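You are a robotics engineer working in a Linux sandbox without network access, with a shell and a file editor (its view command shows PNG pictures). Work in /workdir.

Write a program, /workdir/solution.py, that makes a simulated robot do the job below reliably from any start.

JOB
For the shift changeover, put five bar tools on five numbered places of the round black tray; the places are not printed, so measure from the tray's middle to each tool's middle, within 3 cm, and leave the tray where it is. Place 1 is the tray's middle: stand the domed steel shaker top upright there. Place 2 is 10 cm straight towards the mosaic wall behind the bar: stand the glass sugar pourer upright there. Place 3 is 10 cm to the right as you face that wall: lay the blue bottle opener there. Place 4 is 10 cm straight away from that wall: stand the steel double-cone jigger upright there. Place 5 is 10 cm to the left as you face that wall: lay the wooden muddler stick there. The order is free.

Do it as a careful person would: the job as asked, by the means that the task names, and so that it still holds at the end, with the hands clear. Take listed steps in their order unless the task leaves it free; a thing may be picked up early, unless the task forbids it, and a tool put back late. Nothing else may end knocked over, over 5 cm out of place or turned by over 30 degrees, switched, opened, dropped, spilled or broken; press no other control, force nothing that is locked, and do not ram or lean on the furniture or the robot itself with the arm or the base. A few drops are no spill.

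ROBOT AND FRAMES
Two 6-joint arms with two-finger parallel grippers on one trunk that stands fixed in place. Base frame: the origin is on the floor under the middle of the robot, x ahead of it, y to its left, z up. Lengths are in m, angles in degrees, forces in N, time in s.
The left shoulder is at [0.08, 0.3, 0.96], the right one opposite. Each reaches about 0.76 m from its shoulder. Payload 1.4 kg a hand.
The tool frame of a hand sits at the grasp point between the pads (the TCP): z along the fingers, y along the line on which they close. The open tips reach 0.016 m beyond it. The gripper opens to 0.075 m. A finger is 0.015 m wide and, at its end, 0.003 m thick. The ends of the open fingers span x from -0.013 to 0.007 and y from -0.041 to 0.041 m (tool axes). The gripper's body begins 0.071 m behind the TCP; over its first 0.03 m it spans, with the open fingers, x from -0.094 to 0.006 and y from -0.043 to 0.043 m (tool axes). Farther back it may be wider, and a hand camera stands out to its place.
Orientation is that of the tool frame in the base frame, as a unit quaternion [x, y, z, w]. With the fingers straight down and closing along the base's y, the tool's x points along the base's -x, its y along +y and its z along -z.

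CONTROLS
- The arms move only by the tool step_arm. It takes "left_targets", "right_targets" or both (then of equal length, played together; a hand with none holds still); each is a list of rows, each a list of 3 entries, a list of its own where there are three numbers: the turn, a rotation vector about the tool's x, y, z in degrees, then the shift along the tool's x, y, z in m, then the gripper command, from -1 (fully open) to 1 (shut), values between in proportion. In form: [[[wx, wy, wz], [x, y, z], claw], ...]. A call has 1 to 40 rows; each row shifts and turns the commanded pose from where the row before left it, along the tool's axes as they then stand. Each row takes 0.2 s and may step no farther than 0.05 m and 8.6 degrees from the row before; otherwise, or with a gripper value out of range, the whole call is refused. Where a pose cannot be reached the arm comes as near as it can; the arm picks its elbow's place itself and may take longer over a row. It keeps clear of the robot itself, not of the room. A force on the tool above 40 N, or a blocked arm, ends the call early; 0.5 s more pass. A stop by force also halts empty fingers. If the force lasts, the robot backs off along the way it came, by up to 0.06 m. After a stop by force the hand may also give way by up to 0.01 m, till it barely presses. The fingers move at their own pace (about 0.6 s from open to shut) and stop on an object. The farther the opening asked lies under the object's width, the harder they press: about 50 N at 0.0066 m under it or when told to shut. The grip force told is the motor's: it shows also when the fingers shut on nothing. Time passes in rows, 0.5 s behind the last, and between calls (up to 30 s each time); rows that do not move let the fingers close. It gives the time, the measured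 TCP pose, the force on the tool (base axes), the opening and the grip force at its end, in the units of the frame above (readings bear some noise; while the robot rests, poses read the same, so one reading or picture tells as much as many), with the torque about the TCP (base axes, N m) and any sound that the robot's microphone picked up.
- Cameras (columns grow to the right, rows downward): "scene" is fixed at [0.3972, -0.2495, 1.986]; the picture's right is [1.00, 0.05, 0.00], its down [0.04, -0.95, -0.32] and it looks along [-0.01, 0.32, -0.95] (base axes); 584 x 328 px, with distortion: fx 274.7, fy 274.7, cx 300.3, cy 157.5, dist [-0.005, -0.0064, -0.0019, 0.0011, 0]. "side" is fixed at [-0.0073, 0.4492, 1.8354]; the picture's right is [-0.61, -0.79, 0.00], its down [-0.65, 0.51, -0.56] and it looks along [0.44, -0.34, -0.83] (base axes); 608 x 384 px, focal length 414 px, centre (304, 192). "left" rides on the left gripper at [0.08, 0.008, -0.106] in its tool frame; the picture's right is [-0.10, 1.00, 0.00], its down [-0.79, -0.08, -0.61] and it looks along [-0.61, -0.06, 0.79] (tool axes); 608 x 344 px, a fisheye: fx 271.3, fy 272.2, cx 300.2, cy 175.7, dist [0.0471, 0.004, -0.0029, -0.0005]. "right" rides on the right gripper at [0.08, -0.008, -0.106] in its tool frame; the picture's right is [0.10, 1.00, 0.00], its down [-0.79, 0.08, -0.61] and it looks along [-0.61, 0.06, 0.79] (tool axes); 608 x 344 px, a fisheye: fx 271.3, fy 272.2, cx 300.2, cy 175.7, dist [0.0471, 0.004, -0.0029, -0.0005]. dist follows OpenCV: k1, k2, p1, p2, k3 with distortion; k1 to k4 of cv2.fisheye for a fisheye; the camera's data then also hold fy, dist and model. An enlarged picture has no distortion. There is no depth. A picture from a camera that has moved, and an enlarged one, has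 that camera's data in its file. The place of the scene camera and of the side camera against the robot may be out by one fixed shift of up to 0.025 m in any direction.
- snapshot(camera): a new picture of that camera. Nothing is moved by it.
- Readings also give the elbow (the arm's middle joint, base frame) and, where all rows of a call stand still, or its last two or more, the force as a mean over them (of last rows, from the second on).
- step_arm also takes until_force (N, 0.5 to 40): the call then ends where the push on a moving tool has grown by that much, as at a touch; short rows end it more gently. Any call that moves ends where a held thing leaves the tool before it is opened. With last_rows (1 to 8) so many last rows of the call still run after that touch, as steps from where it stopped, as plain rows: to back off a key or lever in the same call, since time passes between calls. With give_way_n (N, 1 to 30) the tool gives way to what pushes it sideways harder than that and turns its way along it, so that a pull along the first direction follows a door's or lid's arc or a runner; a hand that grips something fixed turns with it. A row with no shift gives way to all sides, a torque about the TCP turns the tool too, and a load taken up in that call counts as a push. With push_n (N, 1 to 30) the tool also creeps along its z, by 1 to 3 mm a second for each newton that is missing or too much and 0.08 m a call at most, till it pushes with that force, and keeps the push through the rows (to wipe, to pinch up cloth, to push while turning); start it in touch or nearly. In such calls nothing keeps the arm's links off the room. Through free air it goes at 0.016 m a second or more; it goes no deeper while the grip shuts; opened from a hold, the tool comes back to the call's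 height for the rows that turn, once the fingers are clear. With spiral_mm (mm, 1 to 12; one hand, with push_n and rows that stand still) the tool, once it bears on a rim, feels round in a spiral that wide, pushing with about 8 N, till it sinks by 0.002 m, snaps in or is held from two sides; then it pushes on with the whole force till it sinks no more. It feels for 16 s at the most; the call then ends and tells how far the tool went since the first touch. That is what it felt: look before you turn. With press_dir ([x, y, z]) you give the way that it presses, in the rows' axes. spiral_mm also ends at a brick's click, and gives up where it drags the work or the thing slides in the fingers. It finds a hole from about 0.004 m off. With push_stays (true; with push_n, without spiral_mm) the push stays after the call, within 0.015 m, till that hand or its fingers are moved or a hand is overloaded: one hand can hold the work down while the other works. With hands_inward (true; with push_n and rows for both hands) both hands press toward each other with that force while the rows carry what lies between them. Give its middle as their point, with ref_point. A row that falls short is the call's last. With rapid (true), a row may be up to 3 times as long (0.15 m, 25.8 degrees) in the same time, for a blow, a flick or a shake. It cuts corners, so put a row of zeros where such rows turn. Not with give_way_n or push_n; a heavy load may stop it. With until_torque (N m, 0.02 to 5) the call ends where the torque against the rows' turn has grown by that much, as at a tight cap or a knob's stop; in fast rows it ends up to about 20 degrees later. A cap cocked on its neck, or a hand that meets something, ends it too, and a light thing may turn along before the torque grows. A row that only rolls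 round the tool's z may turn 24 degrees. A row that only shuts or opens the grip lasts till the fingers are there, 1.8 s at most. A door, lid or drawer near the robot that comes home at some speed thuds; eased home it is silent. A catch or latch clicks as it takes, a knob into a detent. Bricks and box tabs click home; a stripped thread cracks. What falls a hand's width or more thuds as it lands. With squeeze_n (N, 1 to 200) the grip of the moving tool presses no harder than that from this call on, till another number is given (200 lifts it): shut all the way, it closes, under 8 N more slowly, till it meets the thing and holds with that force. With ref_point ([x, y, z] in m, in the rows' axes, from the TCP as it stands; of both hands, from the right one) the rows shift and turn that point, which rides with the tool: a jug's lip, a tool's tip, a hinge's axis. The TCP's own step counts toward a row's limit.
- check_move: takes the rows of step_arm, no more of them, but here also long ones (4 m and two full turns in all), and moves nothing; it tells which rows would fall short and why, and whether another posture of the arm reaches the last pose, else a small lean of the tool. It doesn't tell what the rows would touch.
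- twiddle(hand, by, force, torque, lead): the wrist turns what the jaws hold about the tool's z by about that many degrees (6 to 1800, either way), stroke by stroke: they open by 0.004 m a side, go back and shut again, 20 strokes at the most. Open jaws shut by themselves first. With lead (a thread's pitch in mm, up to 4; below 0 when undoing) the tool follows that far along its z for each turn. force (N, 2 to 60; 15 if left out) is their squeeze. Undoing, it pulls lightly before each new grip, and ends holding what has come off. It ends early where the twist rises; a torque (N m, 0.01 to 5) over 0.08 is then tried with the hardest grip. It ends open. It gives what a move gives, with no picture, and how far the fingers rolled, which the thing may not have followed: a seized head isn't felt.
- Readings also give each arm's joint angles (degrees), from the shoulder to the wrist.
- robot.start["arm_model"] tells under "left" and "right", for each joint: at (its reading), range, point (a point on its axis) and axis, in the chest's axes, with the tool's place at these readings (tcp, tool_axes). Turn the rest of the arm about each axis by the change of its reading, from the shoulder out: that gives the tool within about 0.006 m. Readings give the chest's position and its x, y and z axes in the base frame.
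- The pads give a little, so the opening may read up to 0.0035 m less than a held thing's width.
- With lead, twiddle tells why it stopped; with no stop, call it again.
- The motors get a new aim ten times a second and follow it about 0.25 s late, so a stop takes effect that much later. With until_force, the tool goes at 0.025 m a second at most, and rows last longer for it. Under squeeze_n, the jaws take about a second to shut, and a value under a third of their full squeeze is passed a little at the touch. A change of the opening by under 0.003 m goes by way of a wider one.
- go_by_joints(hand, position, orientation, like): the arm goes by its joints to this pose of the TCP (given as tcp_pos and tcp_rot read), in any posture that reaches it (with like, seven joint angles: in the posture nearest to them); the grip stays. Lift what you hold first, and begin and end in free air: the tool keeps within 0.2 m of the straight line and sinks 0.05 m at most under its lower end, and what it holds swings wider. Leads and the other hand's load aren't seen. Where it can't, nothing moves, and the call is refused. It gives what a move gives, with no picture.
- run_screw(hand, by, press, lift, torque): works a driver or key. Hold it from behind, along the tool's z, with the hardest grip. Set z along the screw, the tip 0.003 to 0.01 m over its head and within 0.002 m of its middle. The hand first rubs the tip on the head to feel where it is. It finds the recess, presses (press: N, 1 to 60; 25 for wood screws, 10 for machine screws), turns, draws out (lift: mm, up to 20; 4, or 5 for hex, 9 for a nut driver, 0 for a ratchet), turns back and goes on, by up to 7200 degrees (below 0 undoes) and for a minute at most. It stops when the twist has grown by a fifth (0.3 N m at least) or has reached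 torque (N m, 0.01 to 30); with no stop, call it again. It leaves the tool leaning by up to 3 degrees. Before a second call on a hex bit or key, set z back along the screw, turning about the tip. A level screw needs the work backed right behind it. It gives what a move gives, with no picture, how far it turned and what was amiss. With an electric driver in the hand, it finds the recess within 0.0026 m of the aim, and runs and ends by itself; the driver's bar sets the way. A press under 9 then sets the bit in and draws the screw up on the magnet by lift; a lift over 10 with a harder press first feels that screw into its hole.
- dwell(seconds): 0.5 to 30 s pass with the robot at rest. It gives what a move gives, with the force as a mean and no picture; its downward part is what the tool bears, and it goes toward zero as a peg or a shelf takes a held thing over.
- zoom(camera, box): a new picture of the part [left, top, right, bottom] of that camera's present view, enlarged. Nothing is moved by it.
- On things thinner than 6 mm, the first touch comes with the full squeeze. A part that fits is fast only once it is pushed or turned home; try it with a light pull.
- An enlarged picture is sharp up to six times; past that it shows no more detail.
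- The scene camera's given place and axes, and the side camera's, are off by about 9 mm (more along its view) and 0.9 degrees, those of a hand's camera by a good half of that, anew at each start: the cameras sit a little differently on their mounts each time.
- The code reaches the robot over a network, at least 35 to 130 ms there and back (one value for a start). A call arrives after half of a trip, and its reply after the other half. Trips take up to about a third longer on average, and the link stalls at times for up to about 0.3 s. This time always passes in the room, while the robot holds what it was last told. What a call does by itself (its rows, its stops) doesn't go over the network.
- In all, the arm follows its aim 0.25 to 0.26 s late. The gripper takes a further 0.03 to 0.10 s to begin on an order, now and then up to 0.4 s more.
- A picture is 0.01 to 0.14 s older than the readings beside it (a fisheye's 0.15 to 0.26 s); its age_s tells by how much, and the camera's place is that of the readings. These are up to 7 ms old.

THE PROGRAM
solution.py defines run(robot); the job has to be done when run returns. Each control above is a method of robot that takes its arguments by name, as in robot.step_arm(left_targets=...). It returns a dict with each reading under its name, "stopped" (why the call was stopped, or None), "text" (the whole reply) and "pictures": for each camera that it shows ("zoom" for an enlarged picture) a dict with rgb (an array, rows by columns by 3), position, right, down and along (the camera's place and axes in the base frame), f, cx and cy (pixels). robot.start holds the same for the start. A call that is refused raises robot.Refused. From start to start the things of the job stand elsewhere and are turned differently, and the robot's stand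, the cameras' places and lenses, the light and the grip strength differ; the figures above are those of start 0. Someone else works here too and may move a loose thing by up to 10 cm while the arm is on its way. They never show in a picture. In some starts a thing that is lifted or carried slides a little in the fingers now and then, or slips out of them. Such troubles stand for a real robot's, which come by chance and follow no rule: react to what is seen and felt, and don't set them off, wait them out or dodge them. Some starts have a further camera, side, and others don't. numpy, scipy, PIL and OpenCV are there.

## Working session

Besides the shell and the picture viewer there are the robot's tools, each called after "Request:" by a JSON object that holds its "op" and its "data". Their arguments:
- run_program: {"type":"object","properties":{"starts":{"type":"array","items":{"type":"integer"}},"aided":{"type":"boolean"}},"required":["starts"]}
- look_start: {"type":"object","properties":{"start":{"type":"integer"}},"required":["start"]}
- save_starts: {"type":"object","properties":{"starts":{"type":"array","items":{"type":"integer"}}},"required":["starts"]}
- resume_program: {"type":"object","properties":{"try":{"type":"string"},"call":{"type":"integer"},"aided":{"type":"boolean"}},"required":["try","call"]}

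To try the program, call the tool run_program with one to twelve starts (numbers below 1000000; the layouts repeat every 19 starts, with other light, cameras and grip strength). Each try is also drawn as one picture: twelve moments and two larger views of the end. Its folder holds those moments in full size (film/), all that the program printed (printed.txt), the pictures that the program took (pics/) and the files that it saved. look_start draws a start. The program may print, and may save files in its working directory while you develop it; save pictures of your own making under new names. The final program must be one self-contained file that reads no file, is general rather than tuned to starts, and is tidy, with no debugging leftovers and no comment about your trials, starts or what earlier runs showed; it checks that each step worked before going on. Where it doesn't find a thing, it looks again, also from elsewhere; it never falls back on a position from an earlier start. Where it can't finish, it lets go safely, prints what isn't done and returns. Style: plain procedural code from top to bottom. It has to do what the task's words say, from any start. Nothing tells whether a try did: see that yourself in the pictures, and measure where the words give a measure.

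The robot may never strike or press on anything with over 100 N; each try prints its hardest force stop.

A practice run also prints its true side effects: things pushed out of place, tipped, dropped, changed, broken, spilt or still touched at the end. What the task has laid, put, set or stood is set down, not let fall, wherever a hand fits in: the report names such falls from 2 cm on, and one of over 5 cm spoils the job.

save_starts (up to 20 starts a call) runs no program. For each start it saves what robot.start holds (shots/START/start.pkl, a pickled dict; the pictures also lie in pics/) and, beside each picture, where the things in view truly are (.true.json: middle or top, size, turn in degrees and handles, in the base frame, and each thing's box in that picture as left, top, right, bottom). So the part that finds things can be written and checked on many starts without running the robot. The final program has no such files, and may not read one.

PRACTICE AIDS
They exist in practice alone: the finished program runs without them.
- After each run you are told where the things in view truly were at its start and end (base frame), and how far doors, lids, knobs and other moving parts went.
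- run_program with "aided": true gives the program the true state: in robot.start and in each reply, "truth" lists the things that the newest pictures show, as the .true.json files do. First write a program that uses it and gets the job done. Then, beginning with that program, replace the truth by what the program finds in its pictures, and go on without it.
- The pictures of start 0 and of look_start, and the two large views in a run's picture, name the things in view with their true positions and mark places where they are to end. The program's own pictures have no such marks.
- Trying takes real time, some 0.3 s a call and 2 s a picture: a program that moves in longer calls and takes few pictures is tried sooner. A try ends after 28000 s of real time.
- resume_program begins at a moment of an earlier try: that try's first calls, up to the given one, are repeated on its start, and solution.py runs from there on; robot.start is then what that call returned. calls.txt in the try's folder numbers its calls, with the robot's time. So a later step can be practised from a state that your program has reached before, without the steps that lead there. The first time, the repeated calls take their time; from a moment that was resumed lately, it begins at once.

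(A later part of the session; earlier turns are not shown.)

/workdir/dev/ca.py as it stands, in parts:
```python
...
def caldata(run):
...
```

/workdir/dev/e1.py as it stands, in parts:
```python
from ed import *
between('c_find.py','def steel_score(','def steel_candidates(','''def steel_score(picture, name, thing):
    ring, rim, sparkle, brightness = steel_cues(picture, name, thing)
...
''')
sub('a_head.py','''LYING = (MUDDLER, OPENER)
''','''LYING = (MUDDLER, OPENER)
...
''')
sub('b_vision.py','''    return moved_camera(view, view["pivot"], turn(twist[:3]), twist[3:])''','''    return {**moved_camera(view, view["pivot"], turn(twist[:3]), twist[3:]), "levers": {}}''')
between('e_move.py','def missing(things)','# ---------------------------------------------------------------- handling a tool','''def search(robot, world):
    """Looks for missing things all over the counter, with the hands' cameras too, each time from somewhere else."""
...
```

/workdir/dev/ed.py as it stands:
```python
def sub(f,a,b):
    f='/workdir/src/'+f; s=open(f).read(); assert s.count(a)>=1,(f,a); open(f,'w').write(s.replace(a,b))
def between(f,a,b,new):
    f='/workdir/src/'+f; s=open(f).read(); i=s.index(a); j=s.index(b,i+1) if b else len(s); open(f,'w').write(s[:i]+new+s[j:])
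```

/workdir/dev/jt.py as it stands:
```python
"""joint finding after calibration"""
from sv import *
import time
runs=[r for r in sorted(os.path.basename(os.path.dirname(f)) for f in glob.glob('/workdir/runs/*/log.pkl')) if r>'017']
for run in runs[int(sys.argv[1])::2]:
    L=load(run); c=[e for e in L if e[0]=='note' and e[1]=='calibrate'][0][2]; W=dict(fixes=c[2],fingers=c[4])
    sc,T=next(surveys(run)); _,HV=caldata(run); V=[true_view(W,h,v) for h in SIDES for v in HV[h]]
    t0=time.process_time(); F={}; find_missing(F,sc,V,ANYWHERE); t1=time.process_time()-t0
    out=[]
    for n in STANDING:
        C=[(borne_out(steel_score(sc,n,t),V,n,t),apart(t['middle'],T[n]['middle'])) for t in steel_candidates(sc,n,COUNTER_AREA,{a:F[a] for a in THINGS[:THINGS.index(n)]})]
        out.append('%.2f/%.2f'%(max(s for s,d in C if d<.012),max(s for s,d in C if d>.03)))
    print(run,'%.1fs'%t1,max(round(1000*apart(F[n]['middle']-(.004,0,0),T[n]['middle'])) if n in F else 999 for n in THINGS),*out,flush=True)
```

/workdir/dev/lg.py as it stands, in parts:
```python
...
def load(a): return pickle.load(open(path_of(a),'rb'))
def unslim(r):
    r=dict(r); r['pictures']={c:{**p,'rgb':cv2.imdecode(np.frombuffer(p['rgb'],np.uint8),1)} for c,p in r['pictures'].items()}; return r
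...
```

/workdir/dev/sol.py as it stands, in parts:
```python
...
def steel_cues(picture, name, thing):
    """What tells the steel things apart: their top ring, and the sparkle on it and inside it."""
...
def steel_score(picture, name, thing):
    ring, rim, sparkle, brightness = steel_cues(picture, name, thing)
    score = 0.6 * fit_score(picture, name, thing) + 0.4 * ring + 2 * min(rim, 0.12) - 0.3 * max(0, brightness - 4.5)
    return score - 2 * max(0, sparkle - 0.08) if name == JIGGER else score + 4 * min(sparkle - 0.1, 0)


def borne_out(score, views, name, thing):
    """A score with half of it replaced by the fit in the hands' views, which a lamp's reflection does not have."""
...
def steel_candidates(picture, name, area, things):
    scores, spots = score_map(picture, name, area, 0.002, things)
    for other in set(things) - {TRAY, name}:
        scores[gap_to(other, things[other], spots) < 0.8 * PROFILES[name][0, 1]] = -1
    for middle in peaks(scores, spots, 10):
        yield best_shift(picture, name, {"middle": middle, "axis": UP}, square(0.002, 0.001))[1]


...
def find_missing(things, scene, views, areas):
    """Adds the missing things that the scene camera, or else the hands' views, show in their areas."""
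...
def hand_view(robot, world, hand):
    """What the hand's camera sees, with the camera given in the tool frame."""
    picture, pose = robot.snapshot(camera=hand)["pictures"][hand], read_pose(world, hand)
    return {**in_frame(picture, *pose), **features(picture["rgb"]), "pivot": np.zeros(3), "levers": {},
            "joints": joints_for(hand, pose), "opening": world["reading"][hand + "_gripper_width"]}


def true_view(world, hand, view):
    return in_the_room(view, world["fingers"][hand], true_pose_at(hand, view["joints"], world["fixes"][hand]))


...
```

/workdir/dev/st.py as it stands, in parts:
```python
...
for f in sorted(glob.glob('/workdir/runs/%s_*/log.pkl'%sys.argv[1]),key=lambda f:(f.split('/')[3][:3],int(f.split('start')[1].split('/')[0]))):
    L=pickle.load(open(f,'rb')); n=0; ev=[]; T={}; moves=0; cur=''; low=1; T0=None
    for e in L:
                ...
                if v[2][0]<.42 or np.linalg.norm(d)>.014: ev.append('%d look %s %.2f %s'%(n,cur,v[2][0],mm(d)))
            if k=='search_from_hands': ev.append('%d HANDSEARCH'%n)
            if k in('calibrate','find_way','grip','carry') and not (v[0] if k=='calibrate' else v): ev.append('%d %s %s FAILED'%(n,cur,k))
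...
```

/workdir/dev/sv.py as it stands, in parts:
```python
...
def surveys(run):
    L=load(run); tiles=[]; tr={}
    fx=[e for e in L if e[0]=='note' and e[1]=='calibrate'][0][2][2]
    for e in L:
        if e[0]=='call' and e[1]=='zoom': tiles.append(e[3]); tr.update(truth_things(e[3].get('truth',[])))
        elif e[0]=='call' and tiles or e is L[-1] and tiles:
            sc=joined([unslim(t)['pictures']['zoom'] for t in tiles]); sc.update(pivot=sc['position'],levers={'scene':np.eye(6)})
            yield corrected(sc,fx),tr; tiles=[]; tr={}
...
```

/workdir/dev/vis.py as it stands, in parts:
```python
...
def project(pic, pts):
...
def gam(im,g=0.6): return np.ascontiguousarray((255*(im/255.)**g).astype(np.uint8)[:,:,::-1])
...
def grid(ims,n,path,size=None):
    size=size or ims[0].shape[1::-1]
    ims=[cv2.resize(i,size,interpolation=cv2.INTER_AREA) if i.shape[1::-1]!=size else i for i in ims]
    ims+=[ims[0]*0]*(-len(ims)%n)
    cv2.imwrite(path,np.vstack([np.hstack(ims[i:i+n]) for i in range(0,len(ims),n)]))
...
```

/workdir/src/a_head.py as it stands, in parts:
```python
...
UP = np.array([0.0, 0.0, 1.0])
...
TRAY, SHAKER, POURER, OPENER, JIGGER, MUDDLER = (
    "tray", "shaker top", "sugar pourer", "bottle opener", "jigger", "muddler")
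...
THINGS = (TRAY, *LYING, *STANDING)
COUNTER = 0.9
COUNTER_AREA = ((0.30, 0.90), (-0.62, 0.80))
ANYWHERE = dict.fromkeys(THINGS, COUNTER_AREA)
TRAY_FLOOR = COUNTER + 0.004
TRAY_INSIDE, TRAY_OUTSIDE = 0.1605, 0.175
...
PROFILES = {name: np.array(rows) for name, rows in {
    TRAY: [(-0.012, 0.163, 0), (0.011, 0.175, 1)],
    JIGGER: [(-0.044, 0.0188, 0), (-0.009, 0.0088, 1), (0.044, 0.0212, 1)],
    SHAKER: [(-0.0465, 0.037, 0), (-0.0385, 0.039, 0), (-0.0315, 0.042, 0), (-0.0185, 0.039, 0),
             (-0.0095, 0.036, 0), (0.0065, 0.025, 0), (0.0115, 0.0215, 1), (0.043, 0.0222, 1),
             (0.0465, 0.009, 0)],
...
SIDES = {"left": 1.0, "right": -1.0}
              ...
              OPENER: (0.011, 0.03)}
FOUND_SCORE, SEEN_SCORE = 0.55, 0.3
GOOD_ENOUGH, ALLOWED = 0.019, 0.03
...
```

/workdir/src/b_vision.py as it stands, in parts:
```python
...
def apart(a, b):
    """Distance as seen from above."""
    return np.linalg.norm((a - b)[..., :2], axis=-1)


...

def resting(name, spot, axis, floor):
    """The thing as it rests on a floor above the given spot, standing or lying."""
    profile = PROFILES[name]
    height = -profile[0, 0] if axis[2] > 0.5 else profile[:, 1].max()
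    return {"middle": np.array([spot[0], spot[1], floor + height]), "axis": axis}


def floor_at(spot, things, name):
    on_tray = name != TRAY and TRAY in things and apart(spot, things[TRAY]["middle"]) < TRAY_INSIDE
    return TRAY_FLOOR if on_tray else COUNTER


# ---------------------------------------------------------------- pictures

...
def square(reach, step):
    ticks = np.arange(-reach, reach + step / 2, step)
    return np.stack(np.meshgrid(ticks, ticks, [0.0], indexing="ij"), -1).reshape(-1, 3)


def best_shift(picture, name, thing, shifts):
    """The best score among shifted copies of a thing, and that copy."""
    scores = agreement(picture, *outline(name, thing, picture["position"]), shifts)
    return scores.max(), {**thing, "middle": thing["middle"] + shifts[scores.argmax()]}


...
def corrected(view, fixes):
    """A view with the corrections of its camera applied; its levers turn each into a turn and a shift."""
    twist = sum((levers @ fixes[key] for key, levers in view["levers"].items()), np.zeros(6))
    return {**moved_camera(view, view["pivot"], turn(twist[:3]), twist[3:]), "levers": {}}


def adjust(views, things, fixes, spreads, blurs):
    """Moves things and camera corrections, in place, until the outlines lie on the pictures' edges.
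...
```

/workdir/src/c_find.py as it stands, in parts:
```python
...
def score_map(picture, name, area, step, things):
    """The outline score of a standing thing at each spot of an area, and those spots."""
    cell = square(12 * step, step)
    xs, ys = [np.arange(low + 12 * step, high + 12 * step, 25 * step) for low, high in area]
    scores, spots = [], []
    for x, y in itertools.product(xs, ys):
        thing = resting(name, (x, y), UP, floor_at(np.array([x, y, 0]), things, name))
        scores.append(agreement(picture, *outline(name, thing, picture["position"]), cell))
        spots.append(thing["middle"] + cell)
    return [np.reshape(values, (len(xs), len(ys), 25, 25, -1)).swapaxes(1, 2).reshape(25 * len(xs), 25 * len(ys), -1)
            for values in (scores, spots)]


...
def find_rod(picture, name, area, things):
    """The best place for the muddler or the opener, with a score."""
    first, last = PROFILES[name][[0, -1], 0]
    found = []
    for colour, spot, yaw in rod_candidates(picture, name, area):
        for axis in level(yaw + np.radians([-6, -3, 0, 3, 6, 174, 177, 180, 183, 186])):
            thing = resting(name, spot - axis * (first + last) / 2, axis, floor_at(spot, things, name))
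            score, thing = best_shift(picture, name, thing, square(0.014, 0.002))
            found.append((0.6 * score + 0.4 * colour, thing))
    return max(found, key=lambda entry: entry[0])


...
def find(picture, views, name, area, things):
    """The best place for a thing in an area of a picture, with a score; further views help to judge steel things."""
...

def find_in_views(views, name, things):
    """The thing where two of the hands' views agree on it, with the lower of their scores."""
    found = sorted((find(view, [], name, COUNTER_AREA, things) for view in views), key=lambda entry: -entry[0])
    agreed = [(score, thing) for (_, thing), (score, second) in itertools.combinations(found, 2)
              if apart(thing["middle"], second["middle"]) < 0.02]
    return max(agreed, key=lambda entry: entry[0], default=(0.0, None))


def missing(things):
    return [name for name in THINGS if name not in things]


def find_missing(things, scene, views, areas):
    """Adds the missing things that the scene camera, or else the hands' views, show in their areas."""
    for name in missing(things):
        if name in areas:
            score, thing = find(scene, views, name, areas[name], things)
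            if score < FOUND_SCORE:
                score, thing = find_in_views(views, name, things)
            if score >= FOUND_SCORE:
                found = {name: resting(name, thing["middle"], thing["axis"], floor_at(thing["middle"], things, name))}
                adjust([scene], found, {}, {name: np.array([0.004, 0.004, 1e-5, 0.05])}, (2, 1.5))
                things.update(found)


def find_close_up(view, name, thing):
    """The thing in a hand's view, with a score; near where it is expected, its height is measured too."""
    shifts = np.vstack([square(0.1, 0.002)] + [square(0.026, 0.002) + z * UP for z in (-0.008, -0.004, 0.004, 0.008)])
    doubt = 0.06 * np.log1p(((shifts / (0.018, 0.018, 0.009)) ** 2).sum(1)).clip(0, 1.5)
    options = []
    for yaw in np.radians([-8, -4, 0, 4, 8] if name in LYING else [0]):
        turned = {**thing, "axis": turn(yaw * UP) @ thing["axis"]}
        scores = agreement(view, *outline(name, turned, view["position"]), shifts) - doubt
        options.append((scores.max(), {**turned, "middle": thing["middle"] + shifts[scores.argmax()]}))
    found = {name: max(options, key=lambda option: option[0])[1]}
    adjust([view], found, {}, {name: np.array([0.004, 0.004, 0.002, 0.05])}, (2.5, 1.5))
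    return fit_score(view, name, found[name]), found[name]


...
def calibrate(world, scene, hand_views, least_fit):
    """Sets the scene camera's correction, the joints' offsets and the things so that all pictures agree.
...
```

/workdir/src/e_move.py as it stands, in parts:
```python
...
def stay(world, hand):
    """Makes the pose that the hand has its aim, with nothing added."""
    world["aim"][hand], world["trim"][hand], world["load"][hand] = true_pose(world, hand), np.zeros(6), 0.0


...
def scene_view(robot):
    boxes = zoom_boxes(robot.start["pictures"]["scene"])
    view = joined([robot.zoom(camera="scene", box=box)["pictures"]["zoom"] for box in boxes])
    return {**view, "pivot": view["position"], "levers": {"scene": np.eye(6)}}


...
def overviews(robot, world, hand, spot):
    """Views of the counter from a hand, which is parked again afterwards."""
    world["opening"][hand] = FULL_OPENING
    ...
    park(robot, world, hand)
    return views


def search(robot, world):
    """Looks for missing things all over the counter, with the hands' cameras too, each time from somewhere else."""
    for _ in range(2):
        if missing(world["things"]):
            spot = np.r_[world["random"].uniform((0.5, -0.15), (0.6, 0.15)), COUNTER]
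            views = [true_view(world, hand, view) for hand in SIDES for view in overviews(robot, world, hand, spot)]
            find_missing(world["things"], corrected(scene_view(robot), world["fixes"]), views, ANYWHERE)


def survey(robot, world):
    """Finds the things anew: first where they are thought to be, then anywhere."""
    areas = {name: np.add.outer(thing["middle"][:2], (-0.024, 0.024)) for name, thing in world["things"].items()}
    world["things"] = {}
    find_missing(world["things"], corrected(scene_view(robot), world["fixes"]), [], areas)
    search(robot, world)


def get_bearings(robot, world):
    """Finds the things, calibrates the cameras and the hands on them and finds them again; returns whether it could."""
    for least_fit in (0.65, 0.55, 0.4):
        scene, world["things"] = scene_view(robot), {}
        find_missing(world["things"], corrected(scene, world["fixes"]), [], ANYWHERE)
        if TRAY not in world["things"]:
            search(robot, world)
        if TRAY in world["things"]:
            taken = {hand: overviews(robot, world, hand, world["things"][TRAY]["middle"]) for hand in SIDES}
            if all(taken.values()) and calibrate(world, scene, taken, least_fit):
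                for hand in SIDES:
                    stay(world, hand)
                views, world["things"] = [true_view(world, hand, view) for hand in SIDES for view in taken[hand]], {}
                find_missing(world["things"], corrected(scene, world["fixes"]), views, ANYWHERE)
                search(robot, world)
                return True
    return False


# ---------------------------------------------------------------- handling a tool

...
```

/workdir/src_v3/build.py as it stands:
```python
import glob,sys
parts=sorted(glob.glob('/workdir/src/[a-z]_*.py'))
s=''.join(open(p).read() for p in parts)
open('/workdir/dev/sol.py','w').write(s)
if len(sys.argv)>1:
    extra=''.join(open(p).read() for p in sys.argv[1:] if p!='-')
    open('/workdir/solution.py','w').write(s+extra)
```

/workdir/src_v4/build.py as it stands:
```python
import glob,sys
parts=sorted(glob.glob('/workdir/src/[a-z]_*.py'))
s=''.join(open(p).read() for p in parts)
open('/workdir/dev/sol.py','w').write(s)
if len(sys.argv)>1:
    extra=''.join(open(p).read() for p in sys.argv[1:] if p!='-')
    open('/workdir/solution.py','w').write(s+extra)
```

```bash
cd /workdir/dev; sleep 30; cat o0 o1; top -bn1 | head -12
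```

```text
017_start11 37.0s 2 0.96/0.28 0.88/0.14 0.95/0.35
017_start4 33.8s 4 1.05/0.21 0.85/0.20 0.72/0.35
017_start6 38.9s 2 1.08/0.20 0.91/0.23 0.90/0.36
018_start12 38.0s 3 1.06/0.38 0.89/0.25 0.91/0.33
018_start15 38.2s 4 1.09/0.21 0.91/0.23 0.81/0.34
018_start18 37.5s 5 1.13/0.56 0.89/0.30 0.82/0.35
018_start20 38.3s 3 1.04/0.21 0.82/0.53 0.93/0.36
017_start2 34.7s 3 1.03/0.11 0.85/0.32 0.95/0.42
017_start5 34.1s 3 1.05/0.18 0.85/0.27 0.93/0.31
017_start7 37.8s 2 1.10/0.40 0.92/0.10 0.91/0.34
018_start13 39.8s 2 0.90/0.11 0.73/0.41 1.00/0.36
018_start16 37.0s 2 0.96/0.13 0.80/0.29 0.90/0.30
018_start19 38.7s 2 1.14/0.53 0.90/0.22 0.86/0.45
018_start8 39.5s 4 1.06/0.19 0.87/0.43 1.05/0.40
top - 02:19:05 up  1:27,  0 users,  load average: 3.33, 3.26, 3.02
Tasks: 83 total, 3 running, 80 sleep, 0 d-sleep, 0 stopped, 0 zombie
%Cpu(s): 86.3 us,  3.9 sy,  0.0 ni,  0.0 id,  0.0 wa,  0.0 hi,  0.0 si,  9.8 st 
MiB Mem :   3984.8 total,   2581.8 free,   1154.9 used,    473.5 buff/cache     
MiB Swap:      0.0 total,      0.0 free,      0.0 used.   2829.9 avail Mem 

  PID USER      PR  NI    VIRT    RES    SHR S  %CPU  %MEM     TIME+ COMMAND
 2449 agent     20   0  904468 447836  50200 R  92.2  11.0   9:26.99 python3.13
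 2448 agent     20   0  966728 510688  50080 R  87.6  12.5   9:24.07 python3.13
    1 root      10 -10   67276  13064  10040 S   0.0   0.3   0:44.62 process_a+
    2 root      20   0       0      0      0 S   0.0   0.0   0:00.00 kthreadd
    3 root      20   0       0      0      0 S   0.0   0.0   0:00.00 pool_work+
```

```bash
cd /workdir/dev; kill -- -$(cat /tmp/bash_jobs.1000/f4953bd065f9/pid); pkill -f jt.py; cat > pr.py <<'EOF'
from sv import *
import cProfile,pstats
run='018_start18'
L=load(run); c=[e for e in L if e[0]=='note' and e[1]=='calibrate'][0][2]; W=dict(fixes=c[2],fingers=c[4])
sc,T=next(surveys(run)); _,HV=caldata(run); V=[true_view(W,h,v) for h in SIDES for v in HV[h]]
F={}
cProfile.run('find_missing(F,sc,V,ANYWHERE)','/tmp/prof'); pstats.Stats('/tmp/prof').sort_stats('cumtime').print_stats(22)
print([(e[1],round(e[3],1)) for e in L if e[0]=='note' and e[3]>1])
for t in steel_candidates(sc,POURER,COUNTER_AREA,{a:F[a] for a in THINGS[:3]}):
    s=steel_score(sc,POURER,t); print(mm(t['middle']),round(s,2),round(borne_out(s,V,POURER,t),2))
print({n:mm(T[n]['middle']) for n in T})
EOF
python pr.py 2>&1 | cut -c1-170
```

```text
Tue Dec 22 02:20:01 2026    /tmp/prof

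         1946258 function calls (1928055 primitive calls) in 41.641 seconds

   Ordered by: cumulative time
   List reduced from 221 to 22 due to restriction <22>

   ncalls  tottime  percall  cumtime  percall filename:lineno(function)
        1    0.000    0.000   41.641   41.641 {built-in method builtins.exec}
        1    0.000    0.000   41.641   41.641 <string>:1(<module>)
        1    0.000    0.000   41.641   41.641 /workdir/dev/sol.py:491(find_missing)
        6    0.000    0.000   41.385    6.897 /workdir/dev/sol.py:469(find)
        4    0.100    0.025   35.278    8.820 /workdir/dev/sol.py:363(score_map)
20512/2309    0.021    0.000   31.009    0.013 {built-in method builtins.max}
       33    0.001    0.000   31.007    0.940 /workdir/dev/sol.py:475(<genexpr>)
     1633    5.297    0.003   29.515    0.018 /workdir/dev/sol.py:282(agreement)
       33    0.017    0.001   28.032    0.849 /workdir/dev/sol.py:461(steel_candidates)
     5357    9.943    0.002   11.520    0.002 /workdir/dev/sol.py:169(project)
     1819    0.310    0.000    9.186    0.005 /workdir/dev/sol.py:249(outline)
     3610    0.133    0.000    9.184    0.003 /workdir/dev/sol.py:220(sample)
        1    0.000    0.000    8.569    8.569 /workdir/dev/sol.py:384(find_tray)
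     1669    2.867    0.002    8.257    0.005 /workdir/dev/sol.py:275(along_normals)
     1819    2.423    0.001    7.918    0.004 /workdir/dev/sol.py:227(turned_outline)
     3610    7.889    0.002    7.889    0.002 {remap}
       30    0.010    0.000    2.751    0.092 /workdir/dev/sol.py:451(borne_out)
      271    0.010    0.000    2.364    0.009 /workdir/dev/sol.py:299(best_shift)
    10222    0.599    0.000    2.168    0.000 /workdir/dev/sol.py:124(polyline)
        2    0.003    0.001    1.809    0.905 /workdir/dev/sol.py:422(find_rod)
    10029    0.329    0.000    1.764    0.000 /workdir/dev/sol.py:134(circle)


[('find', 4.6), ('find', 1.6), ('find', 1.4), ('find', 9.1), ('find', 8.5), ('find', 4.2), ('calibrate', 14.0), ('next_move', 1.9), ('survey', 3.3), ('next_move', 1.0), (
[697 -39 968] 1.06 1.13
[481 -109 968] 0.67 0.56
[710 -27 968] 0.26 0.49
[532 55 972] -0.03 -0.05
[464 -117 968] 0.49 0.45
[679 -58 968] 0.34 0.48
[539 76 972] -0.05 -0.09
[634 754 968] -0.2 -0.12
[920 -222 968] -0.38 -0.15
[528 38 972] -0.05 -0.01
{'shaker top': '[474 -104 946]', 'tray': '[419 144 912]', 'sugar pourer': '[694 -36 967]', 'bottle opener': '[563 -277 912]', 'jigger': '[601 516 944]', 'muddler': '[616 
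```

```bash
cd /workdir/dev; cat > e2.py <<'EOF'
from ed import *
between('c_find.py','def find_in_views(','def find_close_up(','''def missing(things):
    return [name for name in THINGS if name not in things]


def find_in_scene(things, scene, views, areas):
    """Adds the missing things that the scene camera shows in their areas."""
    for name in missing(things):
        if name in areas:
            score, thing = find(scene, views, name, areas[name], things)
            if score > FOUND_SCORE:
                found = {name: resting(name, thing["middle"], thing["axis"], things)}
                adjust([scene], found, {}, {name: np.array([0.004, 0.004, 1e-5, 0.05])}, (2, 1.5))
                things.update(found)


def find_in_views(things, views):
    """Adds the missing things on which two of the hands' views agree."""
    for name in missing(things):
        found = sorted((find(view, [], name, COUNTER_AREA, things) for view in views), key=lambda entry: -entry[0])
        for (_, thing), (score, second) in itertools.combinations(found, 2):
            if score > FOUND_SCORE and apart(thing["middle"], second["middle"]) < 0.02:
                things[name] = resting(name, thing["middle"], thing["axis"], things)
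                break


''')
between('b_vision.py','def resting(','# ---------------------------------------------------------------- pictures','''def resting(name, spot, axis, things):
    """The thing as it rests above a spot, standing or lying, on the tray if that is there and else on the counter."""
    on_tray = name != TRAY and TRAY in things and apart(spot, things[TRAY]["middle"]) < TRAY_INSIDE
    height = -PROFILES[name][0, 0] if axis[2] > 0.5 else PROFILES[name][:, 1].max()
    return {"middle": np.array([spot[0], spot[1], (TRAY_FLOOR if on_tray else COUNTER) + height]), "axis": axis}


''') if 'def resting(' in open('/workdir/src/b_vision.py').read() else print('resting is elsewhere')
sub('c_find.py','resting(name, (x, y), UP, floor_at(np.array([x, y, 0]), things, name))','resting(name, np.array([x, y, 0]), UP, things)')
sub('c_find.py','thing = resting(name, spot - axis * (first + last) / 2, axis, floor_at(spot, things, name))','thing = resting(name, spot - axis * (first + last) / 2, axis, things)')
sub('d_plan.py','floor_at(spot, things, name))','things)')
between('e_move.py','def search(robot','# ---------------------------------------------------------------- handling a tool','''def search(robot, world):
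    """Looks for missing things all over the counter, with the hands' cameras too, each time from somewhere else."""
    for _ in range(2):
        if missing(world["things"]):
            spot = np.r_[world["random"].uniform((0.5, -0.15), (0.6, 0.15)), COUNTER]
            views = [true_view(world, hand, view) for hand in SIDES for view in overviews(robot, world, hand, spot)]
            find_in_scene(world["things"], corrected(scene_view(robot), world["fixes"]), views, ANYWHERE)
            find_in_views(world["things"], views)


def survey(robot, world, views=()):
    """Finds the things anew: first where they are thought to be, then anywhere."""
    areas = {name: np.add.outer(thing["middle"][:2], (-0.024, 0.024)) for name, thing in world["things"].items()}
    world["things"] = {}
    find_in_scene(world["things"], corrected(scene_view(robot), world["fixes"]), views, areas)
    search(robot, world)


def get_bearings(robot, world):
    """Finds the things, calibrates the cameras and the hands on them and checks the finds; returns whether it could."""
    for least_fit in (0.65, 0.55, 0.4):
        scene, world["things"] = scene_view(robot), {}
        find_in_scene(world["things"], corrected(scene, world["fixes"]), [], ANYWHERE)
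        if TRAY not in world["things"]:
            search(robot, world)
        if TRAY in world["things"]:
            views = {hand: overviews(robot, world, hand, world["things"][TRAY]["middle"]) for hand in SIDES}
            if all(views.values()) and calibrate(world, scene, views, least_fit):
                for hand in SIDES:
                    stay(world, hand)
                survey(robot, world, [true_view(world, hand, view) for hand in SIDES for view in views[hand]])
                return True
    return False


''')
EOF
python e2.py; cd ../src; grep -n "floor_at\|resting(" *.py; python build.py; python build.py ../dev/wrap.py; cd ../dev; sed -i "s/if k=='search_from_hands': ev.append('%d HANDSEARCH'%n)/if k=='overviews': ov+=1; ov>2 and ov%2 and ev.append('%d HANDSEARCH'%n)/; s/n=0; ev=\[\]/n=0; ov=0; ev=[]/" st.py; grep -n "ov" st.py
```

```text
b_vision.py:57:def resting(name, spot, axis, things):
c_find.py:15:        thing = resting(name, np.array([x, y, 0]), UP, things)
c_find.py:74:            thing = resting(name, spot - axis * (first + last) / 2, axis, things)
c_find.py:135:                found = {name: resting(name, thing["middle"], thing["axis"], things)}
c_find.py:146:                things[name] = resting(name, thing["middle"], thing["axis"], things)
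d_plan.py:190:    return resting(name, spot, UP if name in STANDING else WALLWARD, things)
6:    L=pickle.load(open(f,'rb')); n=0; ov=0; ev=[]; T={}; moves=0; cur=''; low=1; T0=None
17:            if k=='next_move' and v[0]: moves+=1; cur=v[0]['name'][:4]
21:            if k=='overviews': ov+=1; ov>2 and ov%2 and ev.append('%d HANDSEARCH'%n)
27:    print(f.split('/')[3],'moves',moves,s,' | '.join(ev))
```

Request:
{"op": "run_program", "data": {"starts": [55,62], "aided": true}}

```text
start 55: the program ran to its end; ended at 738 s after 299 calls; force stops 0; side effects: none; picture: runs/021_start55/film.png
truly, at the start (base frame, m): shaker top middle [0.42, -0.11, 0.946], turned -90.0 degrees; round tray middle [0.483, 0.123, 0.912], turned -90.0 degrees; sugar pourer middle [0.677, -0.182, 0.967], turned -35.0 degrees; bottle opener middle [0.545, -0.186, 0.912], turned 0.0 degrees; jigger middle [0.501, 0.59, 0.944], turned 116.0 degrees; muddler middle [0.478, 0.368, 0.914], turned 0.0 degrees
truly, at the end (base frame, m): shaker top middle [0.488, 0.121, 0.95], turned -60.0 degrees; round tray middle [0.483, 0.123, 0.912], turned -90.0 degrees; sugar pourer middle [0.589, 0.119, 0.971], turned -4.0 degrees; bottle opener middle [0.484, 0.021, 0.916], turned 0.0 degrees; jigger middle [0.389, 0.124, 0.948], turned 57.0 degrees; muddler middle [0.488, 0.218, 0.918], turned 1.0 degrees

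start 62: the program ran to its end; ended at 448 s after 190 calls; force stops 0; side effects: none; picture: runs/021_start62/film.png
truly, at the start (base frame, m): shaker top middle [0.476, -0.11, 0.946], turned -84.0 degrees; round tray middle [0.542, 0.144, 0.912], turned -90.0 degrees; sugar pourer middle [0.622, -0.251, 0.967], turned 143.0 degrees; bottle opener middle [0.513, -0.373, 0.912], turned 0.0 degrees; jigger middle [0.582, 0.558, 0.944], turned 58.0 degrees; muddler middle [0.592, 0.391, 0.914], turned 0.0 degrees
truly, at the end (base frame, m): shaker top middle [0.543, 0.146, 0.95], turned -66.0 degrees; round tray middle [0.542, 0.144, 0.912], turned -90.0 degrees; sugar pourer middle [0.641, 0.146, 0.971], turned -177.0 degrees; bottle opener middle [0.542, 0.046, 0.916], turned 1.0 degrees; jigger middle [0.454, 0.147, 0.948], turned 8.0 degrees; muddler middle [0.543, 0.241, 0.918], turned 0.0 degrees
```

```bash
cd /workdir/dev; python st.py 021; cat > fs.py <<'EOF'
from lg import *
for run in sys.argv[1:]:
    L=load(run); out=[]
    for e in L:
        if e[0]=='note' and e[1]=='find': out.append('%s%s %.2f'%(e[2][0][:4],'*' if e[2][2] else '',e[2][1][0]))
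        if e[0]=='note' and e[1] in('survey','calibrate'): print(' '.join(out)); out=[]
EOF
python fs.py 021_start55 021_start62
```

```text
021_start55 moves 5 worst  7 suga 46 HANDSEARCH | 93 HANDSEARCH | 140 HANDSEARCH | 164 HANDSEARCH | 212 HANDSEARCH | 259 HANDSEARCH
021_start62 moves 6 worst 12 jigg 46 suga: row 28 (right hand): the arm was blocked; the comma | 87 look shak 0.56 [-88 -43 1] | 105 HANDSEARCH | 123 look shak 0.35 [2 2 0]
tray 0.90 mudd 0.97 bott 0.85 suga 1.04 shak 0.80 jigg 0.73
tray* 0.92 mudd* 0.96 bott* 0.86 suga* 1.14 shak* 0.88 jigg* 0.37 jigg* 0.63
tray 0.92 mudd 0.96 bott 0.86 suga 1.04 shak 0.81 jigg 0.53 jigg* 0.64
tray 0.91 mudd 0.96 bott 0.86 suga 0.98 shak 0.82 jigg 0.54 jigg* 0.52 jigg 0.41 jigg 0.61 jigg 0.53 jigg 0.57 jigg 0.50 jigg 0.44 jigg* 0.53 jigg 0.33 jigg 0.67 jigg 0.38 jigg 0.52 jigg 0.43 jigg 0.34
tray 0.92 mudd 0.96 bott 0.86 suga 0.97 shak 0.86 jigg* 0.64
tray 0.92 mudd 0.96 bott 0.79 suga 0.96 shak 0.88 jigg 0.53 jigg* 0.63
tray 0.91 mudd 0.95 bott 0.79 suga 0.96 shak 0.87 jigg 0.88
tray 0.92 mudd 0.94 bott 0.81 suga 1.06 shak 0.84 jigg 0.67
tray* 0.96 mudd* 0.96 bott* 0.81 suga* 1.11 shak* 0.89 jigg* 0.85
tray 0.96 mudd 0.96 bott 0.78 suga 1.04 shak 0.87 jigg 0.68
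tray 0.95 mudd 0.97 bott 0.79 suga 1.04 shak 0.87 jigg 0.68
tray 0.95 mudd 0.97 bott 0.78 suga 1.03 jigg 0.69 shak* 0.92
tray 0.96 mudd 0.97 bott 0.78 suga 1.02 shak 0.93 jigg 0.70
tray 0.96 mudd 0.97 bott 0.79 suga 1.01 shak 0.90 jigg 0.70
tray 0.95 mudd 0.97 bott 0.81 suga 1.02 shak 0.90 jigg 0.99
```

```bash
cd /workdir/dev; python lg.py 021_start62 36 56 | cut -c1-260; cat cu.py | head -40
```

```text
38 SURVEY tray [546 146] mudd [595 393] bott [518 -372] suga [629 -249] shak [481 -109] jigg [585 561] 8s
38 MOVE sugar pourer right tilt 81 cost 1.9 [629 -249 1020] [646 146 1024] 2s
39  t129 r aim [568 -249 1054] err [-2 -2 -1] rot 0.6 trim [0. 0. 0. 0. 0. 0.] dq [-0.1 -0.4  0.5  0.2 -0.3  0.4] F [-3 -1 0] w 74.9 
40 LOOK sugar pourer 0.54 shift [-1 -4 -1] yaw 0
41  t134 r aim [579 -252 1045] err [0 3 -2] rot 0.7 trim [ 0.1  0.4 -0.5 -0.2  0.3 -0.4] dq [ 0.3 -0.3  0.1  1.1 -0.5  0.6] F [-4 0 -1] w 74.9 
42  t136 r aim [605 -252 1031] err [-1 0 1] rot 0.4 trim [-0.3  0.3 -0.1 -1.1  0.5 -0.6] dq [ 0.3 -0.5  0.4  0.7 -0.5  0.5] F [-4 0 -0] w 74.9 
43  t138 r aim [627 -252 1018] err [1 -1 1] rot 0.3 trim [-0.3  0.5 -0.4 -0.7  0.5 -0.5] dq [ 0.2 -0.5  0.5  0.3 -0.5  0.4] F [-5 0 -0] w 74.9 
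44 right claw 1.00 w 0.0531 grip 58.7 F [-4 0 0]
45  t141 r aim [627 -252 1018] err [1 -1 3] rot 0.6 trim [0. 0. 0. 0. 0. 0.] dq [-0.2  1.2  0.4  3.   0.4 -0.1] F [1 -0 -2] w 53.1 
46 step_arm STOP stopped in row 28 (right hand): the arm was blocked; the commanded pose is now the measured one []
46  t148 r aim [646 146 1044] err [-5 -7 -9] rot 3.4 trim [0. 0. 0. 0. 0. 0.] dq [0. 0. 0. 0. 0. 0.] F [0 -0 -1] w 53.1 FAILED
47  t150 r aim [646 146 1021] err [2 1 12] rot 1.3 trim [ 0.  0.  0. -0. -0. -0.] dq [-0.   0.1 -1.8  0.4 -0.1  0.3] F [2 0 2] w 53.1 
48  t152 r aim [646 146 1012] err [4 2 20] rot 2.7 trim [0. 0. 0. 0. 0. 0.] dq [-0.   0.  -2.2 -0.6 -0.1  0.2] F [-0 0 1] w 53.0 
49  t153 r aim [650 148 1032] err [0 -1 1] rot 0.1 trim [0. 0. 0. 0. 0. 0.] dq [-0.1 -0.1 -0.   0.1  0.2  0.1] F [-7 -7 -3] w 53.0 
50 right claw -1.00 w 0.075 grip 0.0 F [-4 -3 -2]
51  t157 r aim [602 108 1064] err [4 4 10] rot 3.0 trim [0. 0. 0. 0. 0. 0.] dq [ 0.1  0.6 -0.4 -3.2 -0.1  0. ] F [8 7 0] w 75.0 
52  t166 r aim [97 -578 1110] err [4 2 -42] rot 4.7 trim [0. 0. 0. 0. 0. 0.] dq [-1.9 -2.3 11.5 -7.2  4.5  0.7] F [-0 2 -2] w 75.0 
"""close-up views of runs"""
from lg import *
from vis import gam,grid
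from tp import things_of
class R:
    def __init__(s,r): s.r=r
    def snapshot(s,camera): return unslim(s.r)
def closeups(run):
    L=load(run); out=[]; n=0
    for e in L:
        if e[0]=='call':
            n+=1
            if 't' in e[3]: last=e[3]
            if e[1]=='snapshot': snap=(e[2]['camera'],e[3],last,n)
        if e[0]=='note' and e[1]=='calibrate': W=dict(fixes=e[2][2],fingers=e[2][4])
        if e[0]=='note' and e[1]=='find_close_up':
            h=snap[0]; v=true_view(W,h,hand_view(R(snap[1]),{'reading':snap[2]},h))
            out.append(dict(run=run,n=snap[3],hand=h,view=v,name=e[2][0],expected=e[2][1],score=e[2][2][0],seen=e[2][2][1]))
    return out
def overlay(v,things,k=2):
    im=cv2.resize(gam(v['rgb']),None,fx=k,fy=k,interpolation=cv2.INTER_CUBIC)
    for n,t,c in things: 
        for p in project(v,outline(n,t,v['position'])[0]): cv2.circle(im,(int(k*(p[0]+.5)),int(k*(p[1]+.5))),1,c,-1)
    return im
def crop(c,things,k=3,w=180,h=200):
    v=c['view']; u=project(v,c['expected']['middle'])[0]; x=int(np.clip(u-w/2,0,608-w))
    return overlay(v,things,k)[:k*h,k*x:k*(x+w)]
def both(c,t=None): return [crop(c,[]),crop(c,[(c['name'],t or c['seen'],(0,255,0))])]
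if __name__=='__main__':
    ims=[]
    for a in sys.argv[1:]:
        run,ns=a.split(':'); C={c['n']:c for c in closeups(run)}
        for n in ns.split(','): ims+=both(C[int(n)])
    grid(ims,4,'../v/a.png')
```

```bash
cd /workdir/dev; cat > bl.py <<'EOF'
from lg import *
import os
for f in sorted(glob.glob('/workdir/runs/0[12]*/log.pkl')):
    run=f.split('/')[3]
    if run<'017': continue
    L=load(run); n=0
    for e in L:
        if e[0]=='call':
            n+=1
            if e[3].get('stopped') and 'blocked' in e[3]['stopped']:
                h=[k for k in e[2] if 'targets' in k][0]; rows=e[2][h]; h=h.split('_')[0]
                print(run,n,len(rows),e[3]['stopped']); print(e[3]['text'][:900]); 
                print([round(1000*np.linalg.norm(r[1])) for r in rows])
                print('before',last[h+'_tcp_pos'],last[h+'_joint angles'],last['t'])
            if 't' in e[3]: last=e[3]
EOF
python bl.py
```

```text
019_start43 61 10 stopped in row 10 (right hand): the arm was blocked; the commanded pose is now the measured one
t: 157.8
left_tcp_pos: [0.0868, 0.6036, 1.1228]
left_tcp_rot: [-0.64, 0.699, 0.216, 0.235]
left_contact_force: [-0.4, -0.6, -1.4]
left_ft_torque: [0.03, -0.01, 0.01]
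left_gripper_width: 0.0459
left_finger_force: 0.0
left_joint angles: [-84.9, -10.3, 0.0, 85.4, 67.6, 90.2, 0.0]
left_elbow: [0.0566, 0.2745, 1.2202]
right_tcp_pos: [0.6272, 0.1485, 1.0578]
right_tcp_rot: [-0.245, 0.677, 0.264, 0.642]
right_contact_force: [0.0, -0.4, -0.7]
right_ft_torque: [0.06, -0.01, 0.0]
right_gripper_width: 0.0535
right_finger_force: 58.7
right_joint angles: [37.0, 53.8, 0.0, 51.1, -12.8, 84.8, 2.3]
right_elbow: [0.2491, -0.1595, 1.1137]
right joints allow a turn about the tool's z of: [110.0, -120.0]
chest position: [-0.0, -0.0001, 0.96]
chest axes: [[1.0, 0.0, 0.0], [0.0, 1.0, 0.0], [0.0, 0.0, 1.0]]
stops so far: 1
stopped in row 10 (right hand): the arm was blocked; the commanded pose is now the measu
[2, 3, 5, 5, 5, 5, 5, 4, 2, 0]
before [0.6234, 0.1415, 1.0839] [36.8, 51.4, 0.0, 49.1, -7.9, 85.0, 2.5] 154.7
021_start62 46 28 stopped in row 28 (right hand): the arm was blocked; the commanded pose is now the measured one
t: 147.8
left_tcp_pos: [0.0862, 0.602, 1.122]
left_tcp_rot: [-0.642, 0.699, 0.212, 0.232]
left_contact_force: [0.2, -1.2, -1.0]
left_ft_torque: [-0.02, 0.0, 0.0]
left_gripper_width: 0.0751
left_finger_force: 0.1
left_joint angles: [-85.1, -10.2, 0.0, 85.2, 68.2, 90.0, 0.1]
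left_elbow: [0.0573, 0.2753, 1.2192]
right_tcp_pos: [0.6224, 0.1399, 1.0598]
right_tcp_rot: [-0.247, 0.709, 0.254, 0.61]
right_contact_force: [0.3, -0.1, -1.0]
right_ft_torque: [0.03, 0.01, 0.0]
right_gripper_width: 0.0531
right_finger_force: 59.4
right_joint angles: [36.7, 52.8, 0.0, 47.7, -3.1, 84.9, 2.8]
right_elbow: [0.248, -0.1638, 1.1198]
right joints allow a turn about the tool's z of: [110.0, -120.0]
chest position: [-0.0, 0.0001, 0.9601]
chest axes: [[1.0, 0.0, 0.0], [0.0, 1.0, 0.0], [0.0, 0.0, 1.0]]
stops so far: 1
stopped in row 28 (right hand): the arm was blocked; the commanded pose is now the measured one
[6, 13, 19, 16, 18, 18, 18, 18, 18, 19, 19, 19, 19, 19, 19, 19, 19, 19, 19, 19, 19, 17, 18, 18, 18, 12, 6, 0]
before [0.6143, -0.2534, 1.047] [5.5, 15.7, 0.0, 113.5, -35.6, 93.0, 3.4] 141.1
```

```bash
cd /workdir/dev; cat > j55.py <<'EOF'
from sv import *
from vis import gam,grid
ims=[]
for run in ['021_start55','021_start62']:
    L=load(run); c=[e for e in L if e[0]=='note' and e[1]=='calibrate'][0][2]; W=dict(fixes=c[2],fingers=c[4])
    tiles=[]; last=None; views=[]
    for e in L:
        if e[0]=='call':
            if 't' in e[3]: last=e[3]
            if e[1]=='zoom': tiles.append(unslim(e[3]))
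            if e[1]=='snapshot': h=e[2]['camera']; views.append(true_view(W,h,hand_view(R(e[3]),{'reading':last},h)))
    sc,T=next(surveys(run)); t={**T[JIGGER],'middle':T[JIGGER]['middle']+(.004,0,0)}
    print(run,steel_cues(sc,JIGGER,best_shift(sc,JIGGER,t,square(.006,.001))[1]),best_shift(sc,JIGGER,t,square(.006,.001))[0])
    def cr(p,w=50):
        u=project(p,t['middle']).astype(int); im=np.pad(p['rgb'],((200,200),(200,200),(0,0)))
        if not(0<u[0]<p['rgb'].shape[1] and 0<u[1]<p['rgb'].shape[0]): return None
        return cv2.resize(gam(im[u[1]+200-w:u[1]+200+w,u[0]+200-w:u[0]+200+w]),(300,300),interpolation=cv2.INTER_CUBIC)
    row=[cr(x['pictures']['zoom']) for x in tiles[:8]]; row=[r for r in row if r is not None][:1]
    for v in views[:20]:
        r=cr(v)
        if r is not None and len(row)<6:
            s=best_shift(v,JIGGER,t,square(.006,.002))[0]; s2=best_shift(v,JIGGER,t,square(.016,.002))[0]; cv2.putText(r,'%.2f %.2f d%.2f'%(s,s2,np.linalg.norm(v['position']-t['middle'])),(5,20),0,.6,(255,255,0),2); row.append(r)
    ims+=row+[0*row[0]]*(6-len(row))
grid(ims,6,'../v/a.png')
EOF
python j55.py
```

```text
021_start55 (np.float64(0.33446974672639485), np.float32(0.09959233), np.float32(0.043356888), np.float32(3.1938775)) 0.33072057909644864
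021_start62 (np.float64(0.4744785405809049), np.float32(0.1079954), np.float32(0.05889453), np.float32(3.366505)) 0.49303653081396553
```

View /workdir/v/a.png

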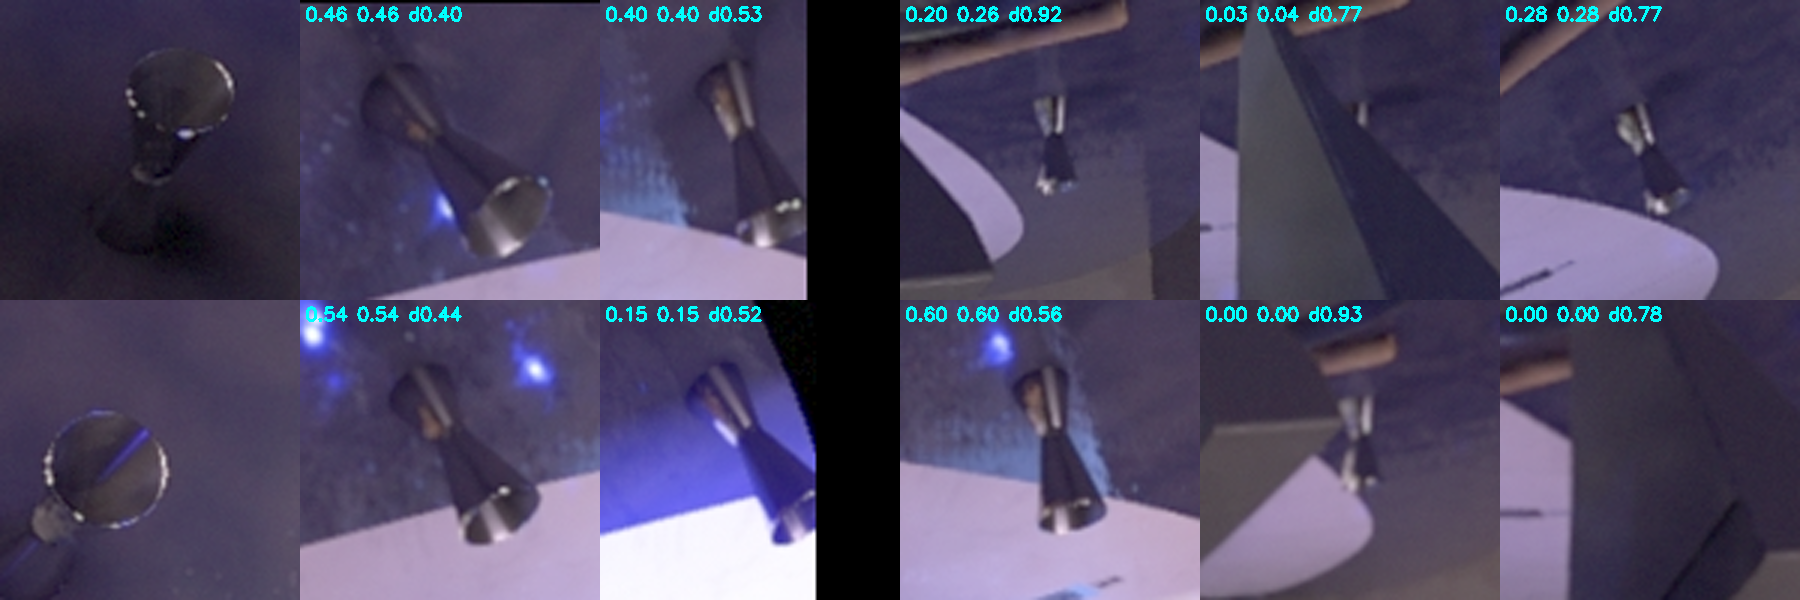

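```bash
cd /workdir/dev; python - <<'EOF'
from ed import *
sub('a_head.py','FOUND_SCORE, SEEN_SCORE = 0.55, 0.3','FOUND_SCORE, SEEN_SCORE = 0.46, 0.3')
EOF
cd ../src; python build.py; python build.py ../dev/wrap.py
```

```text
(no output)
```

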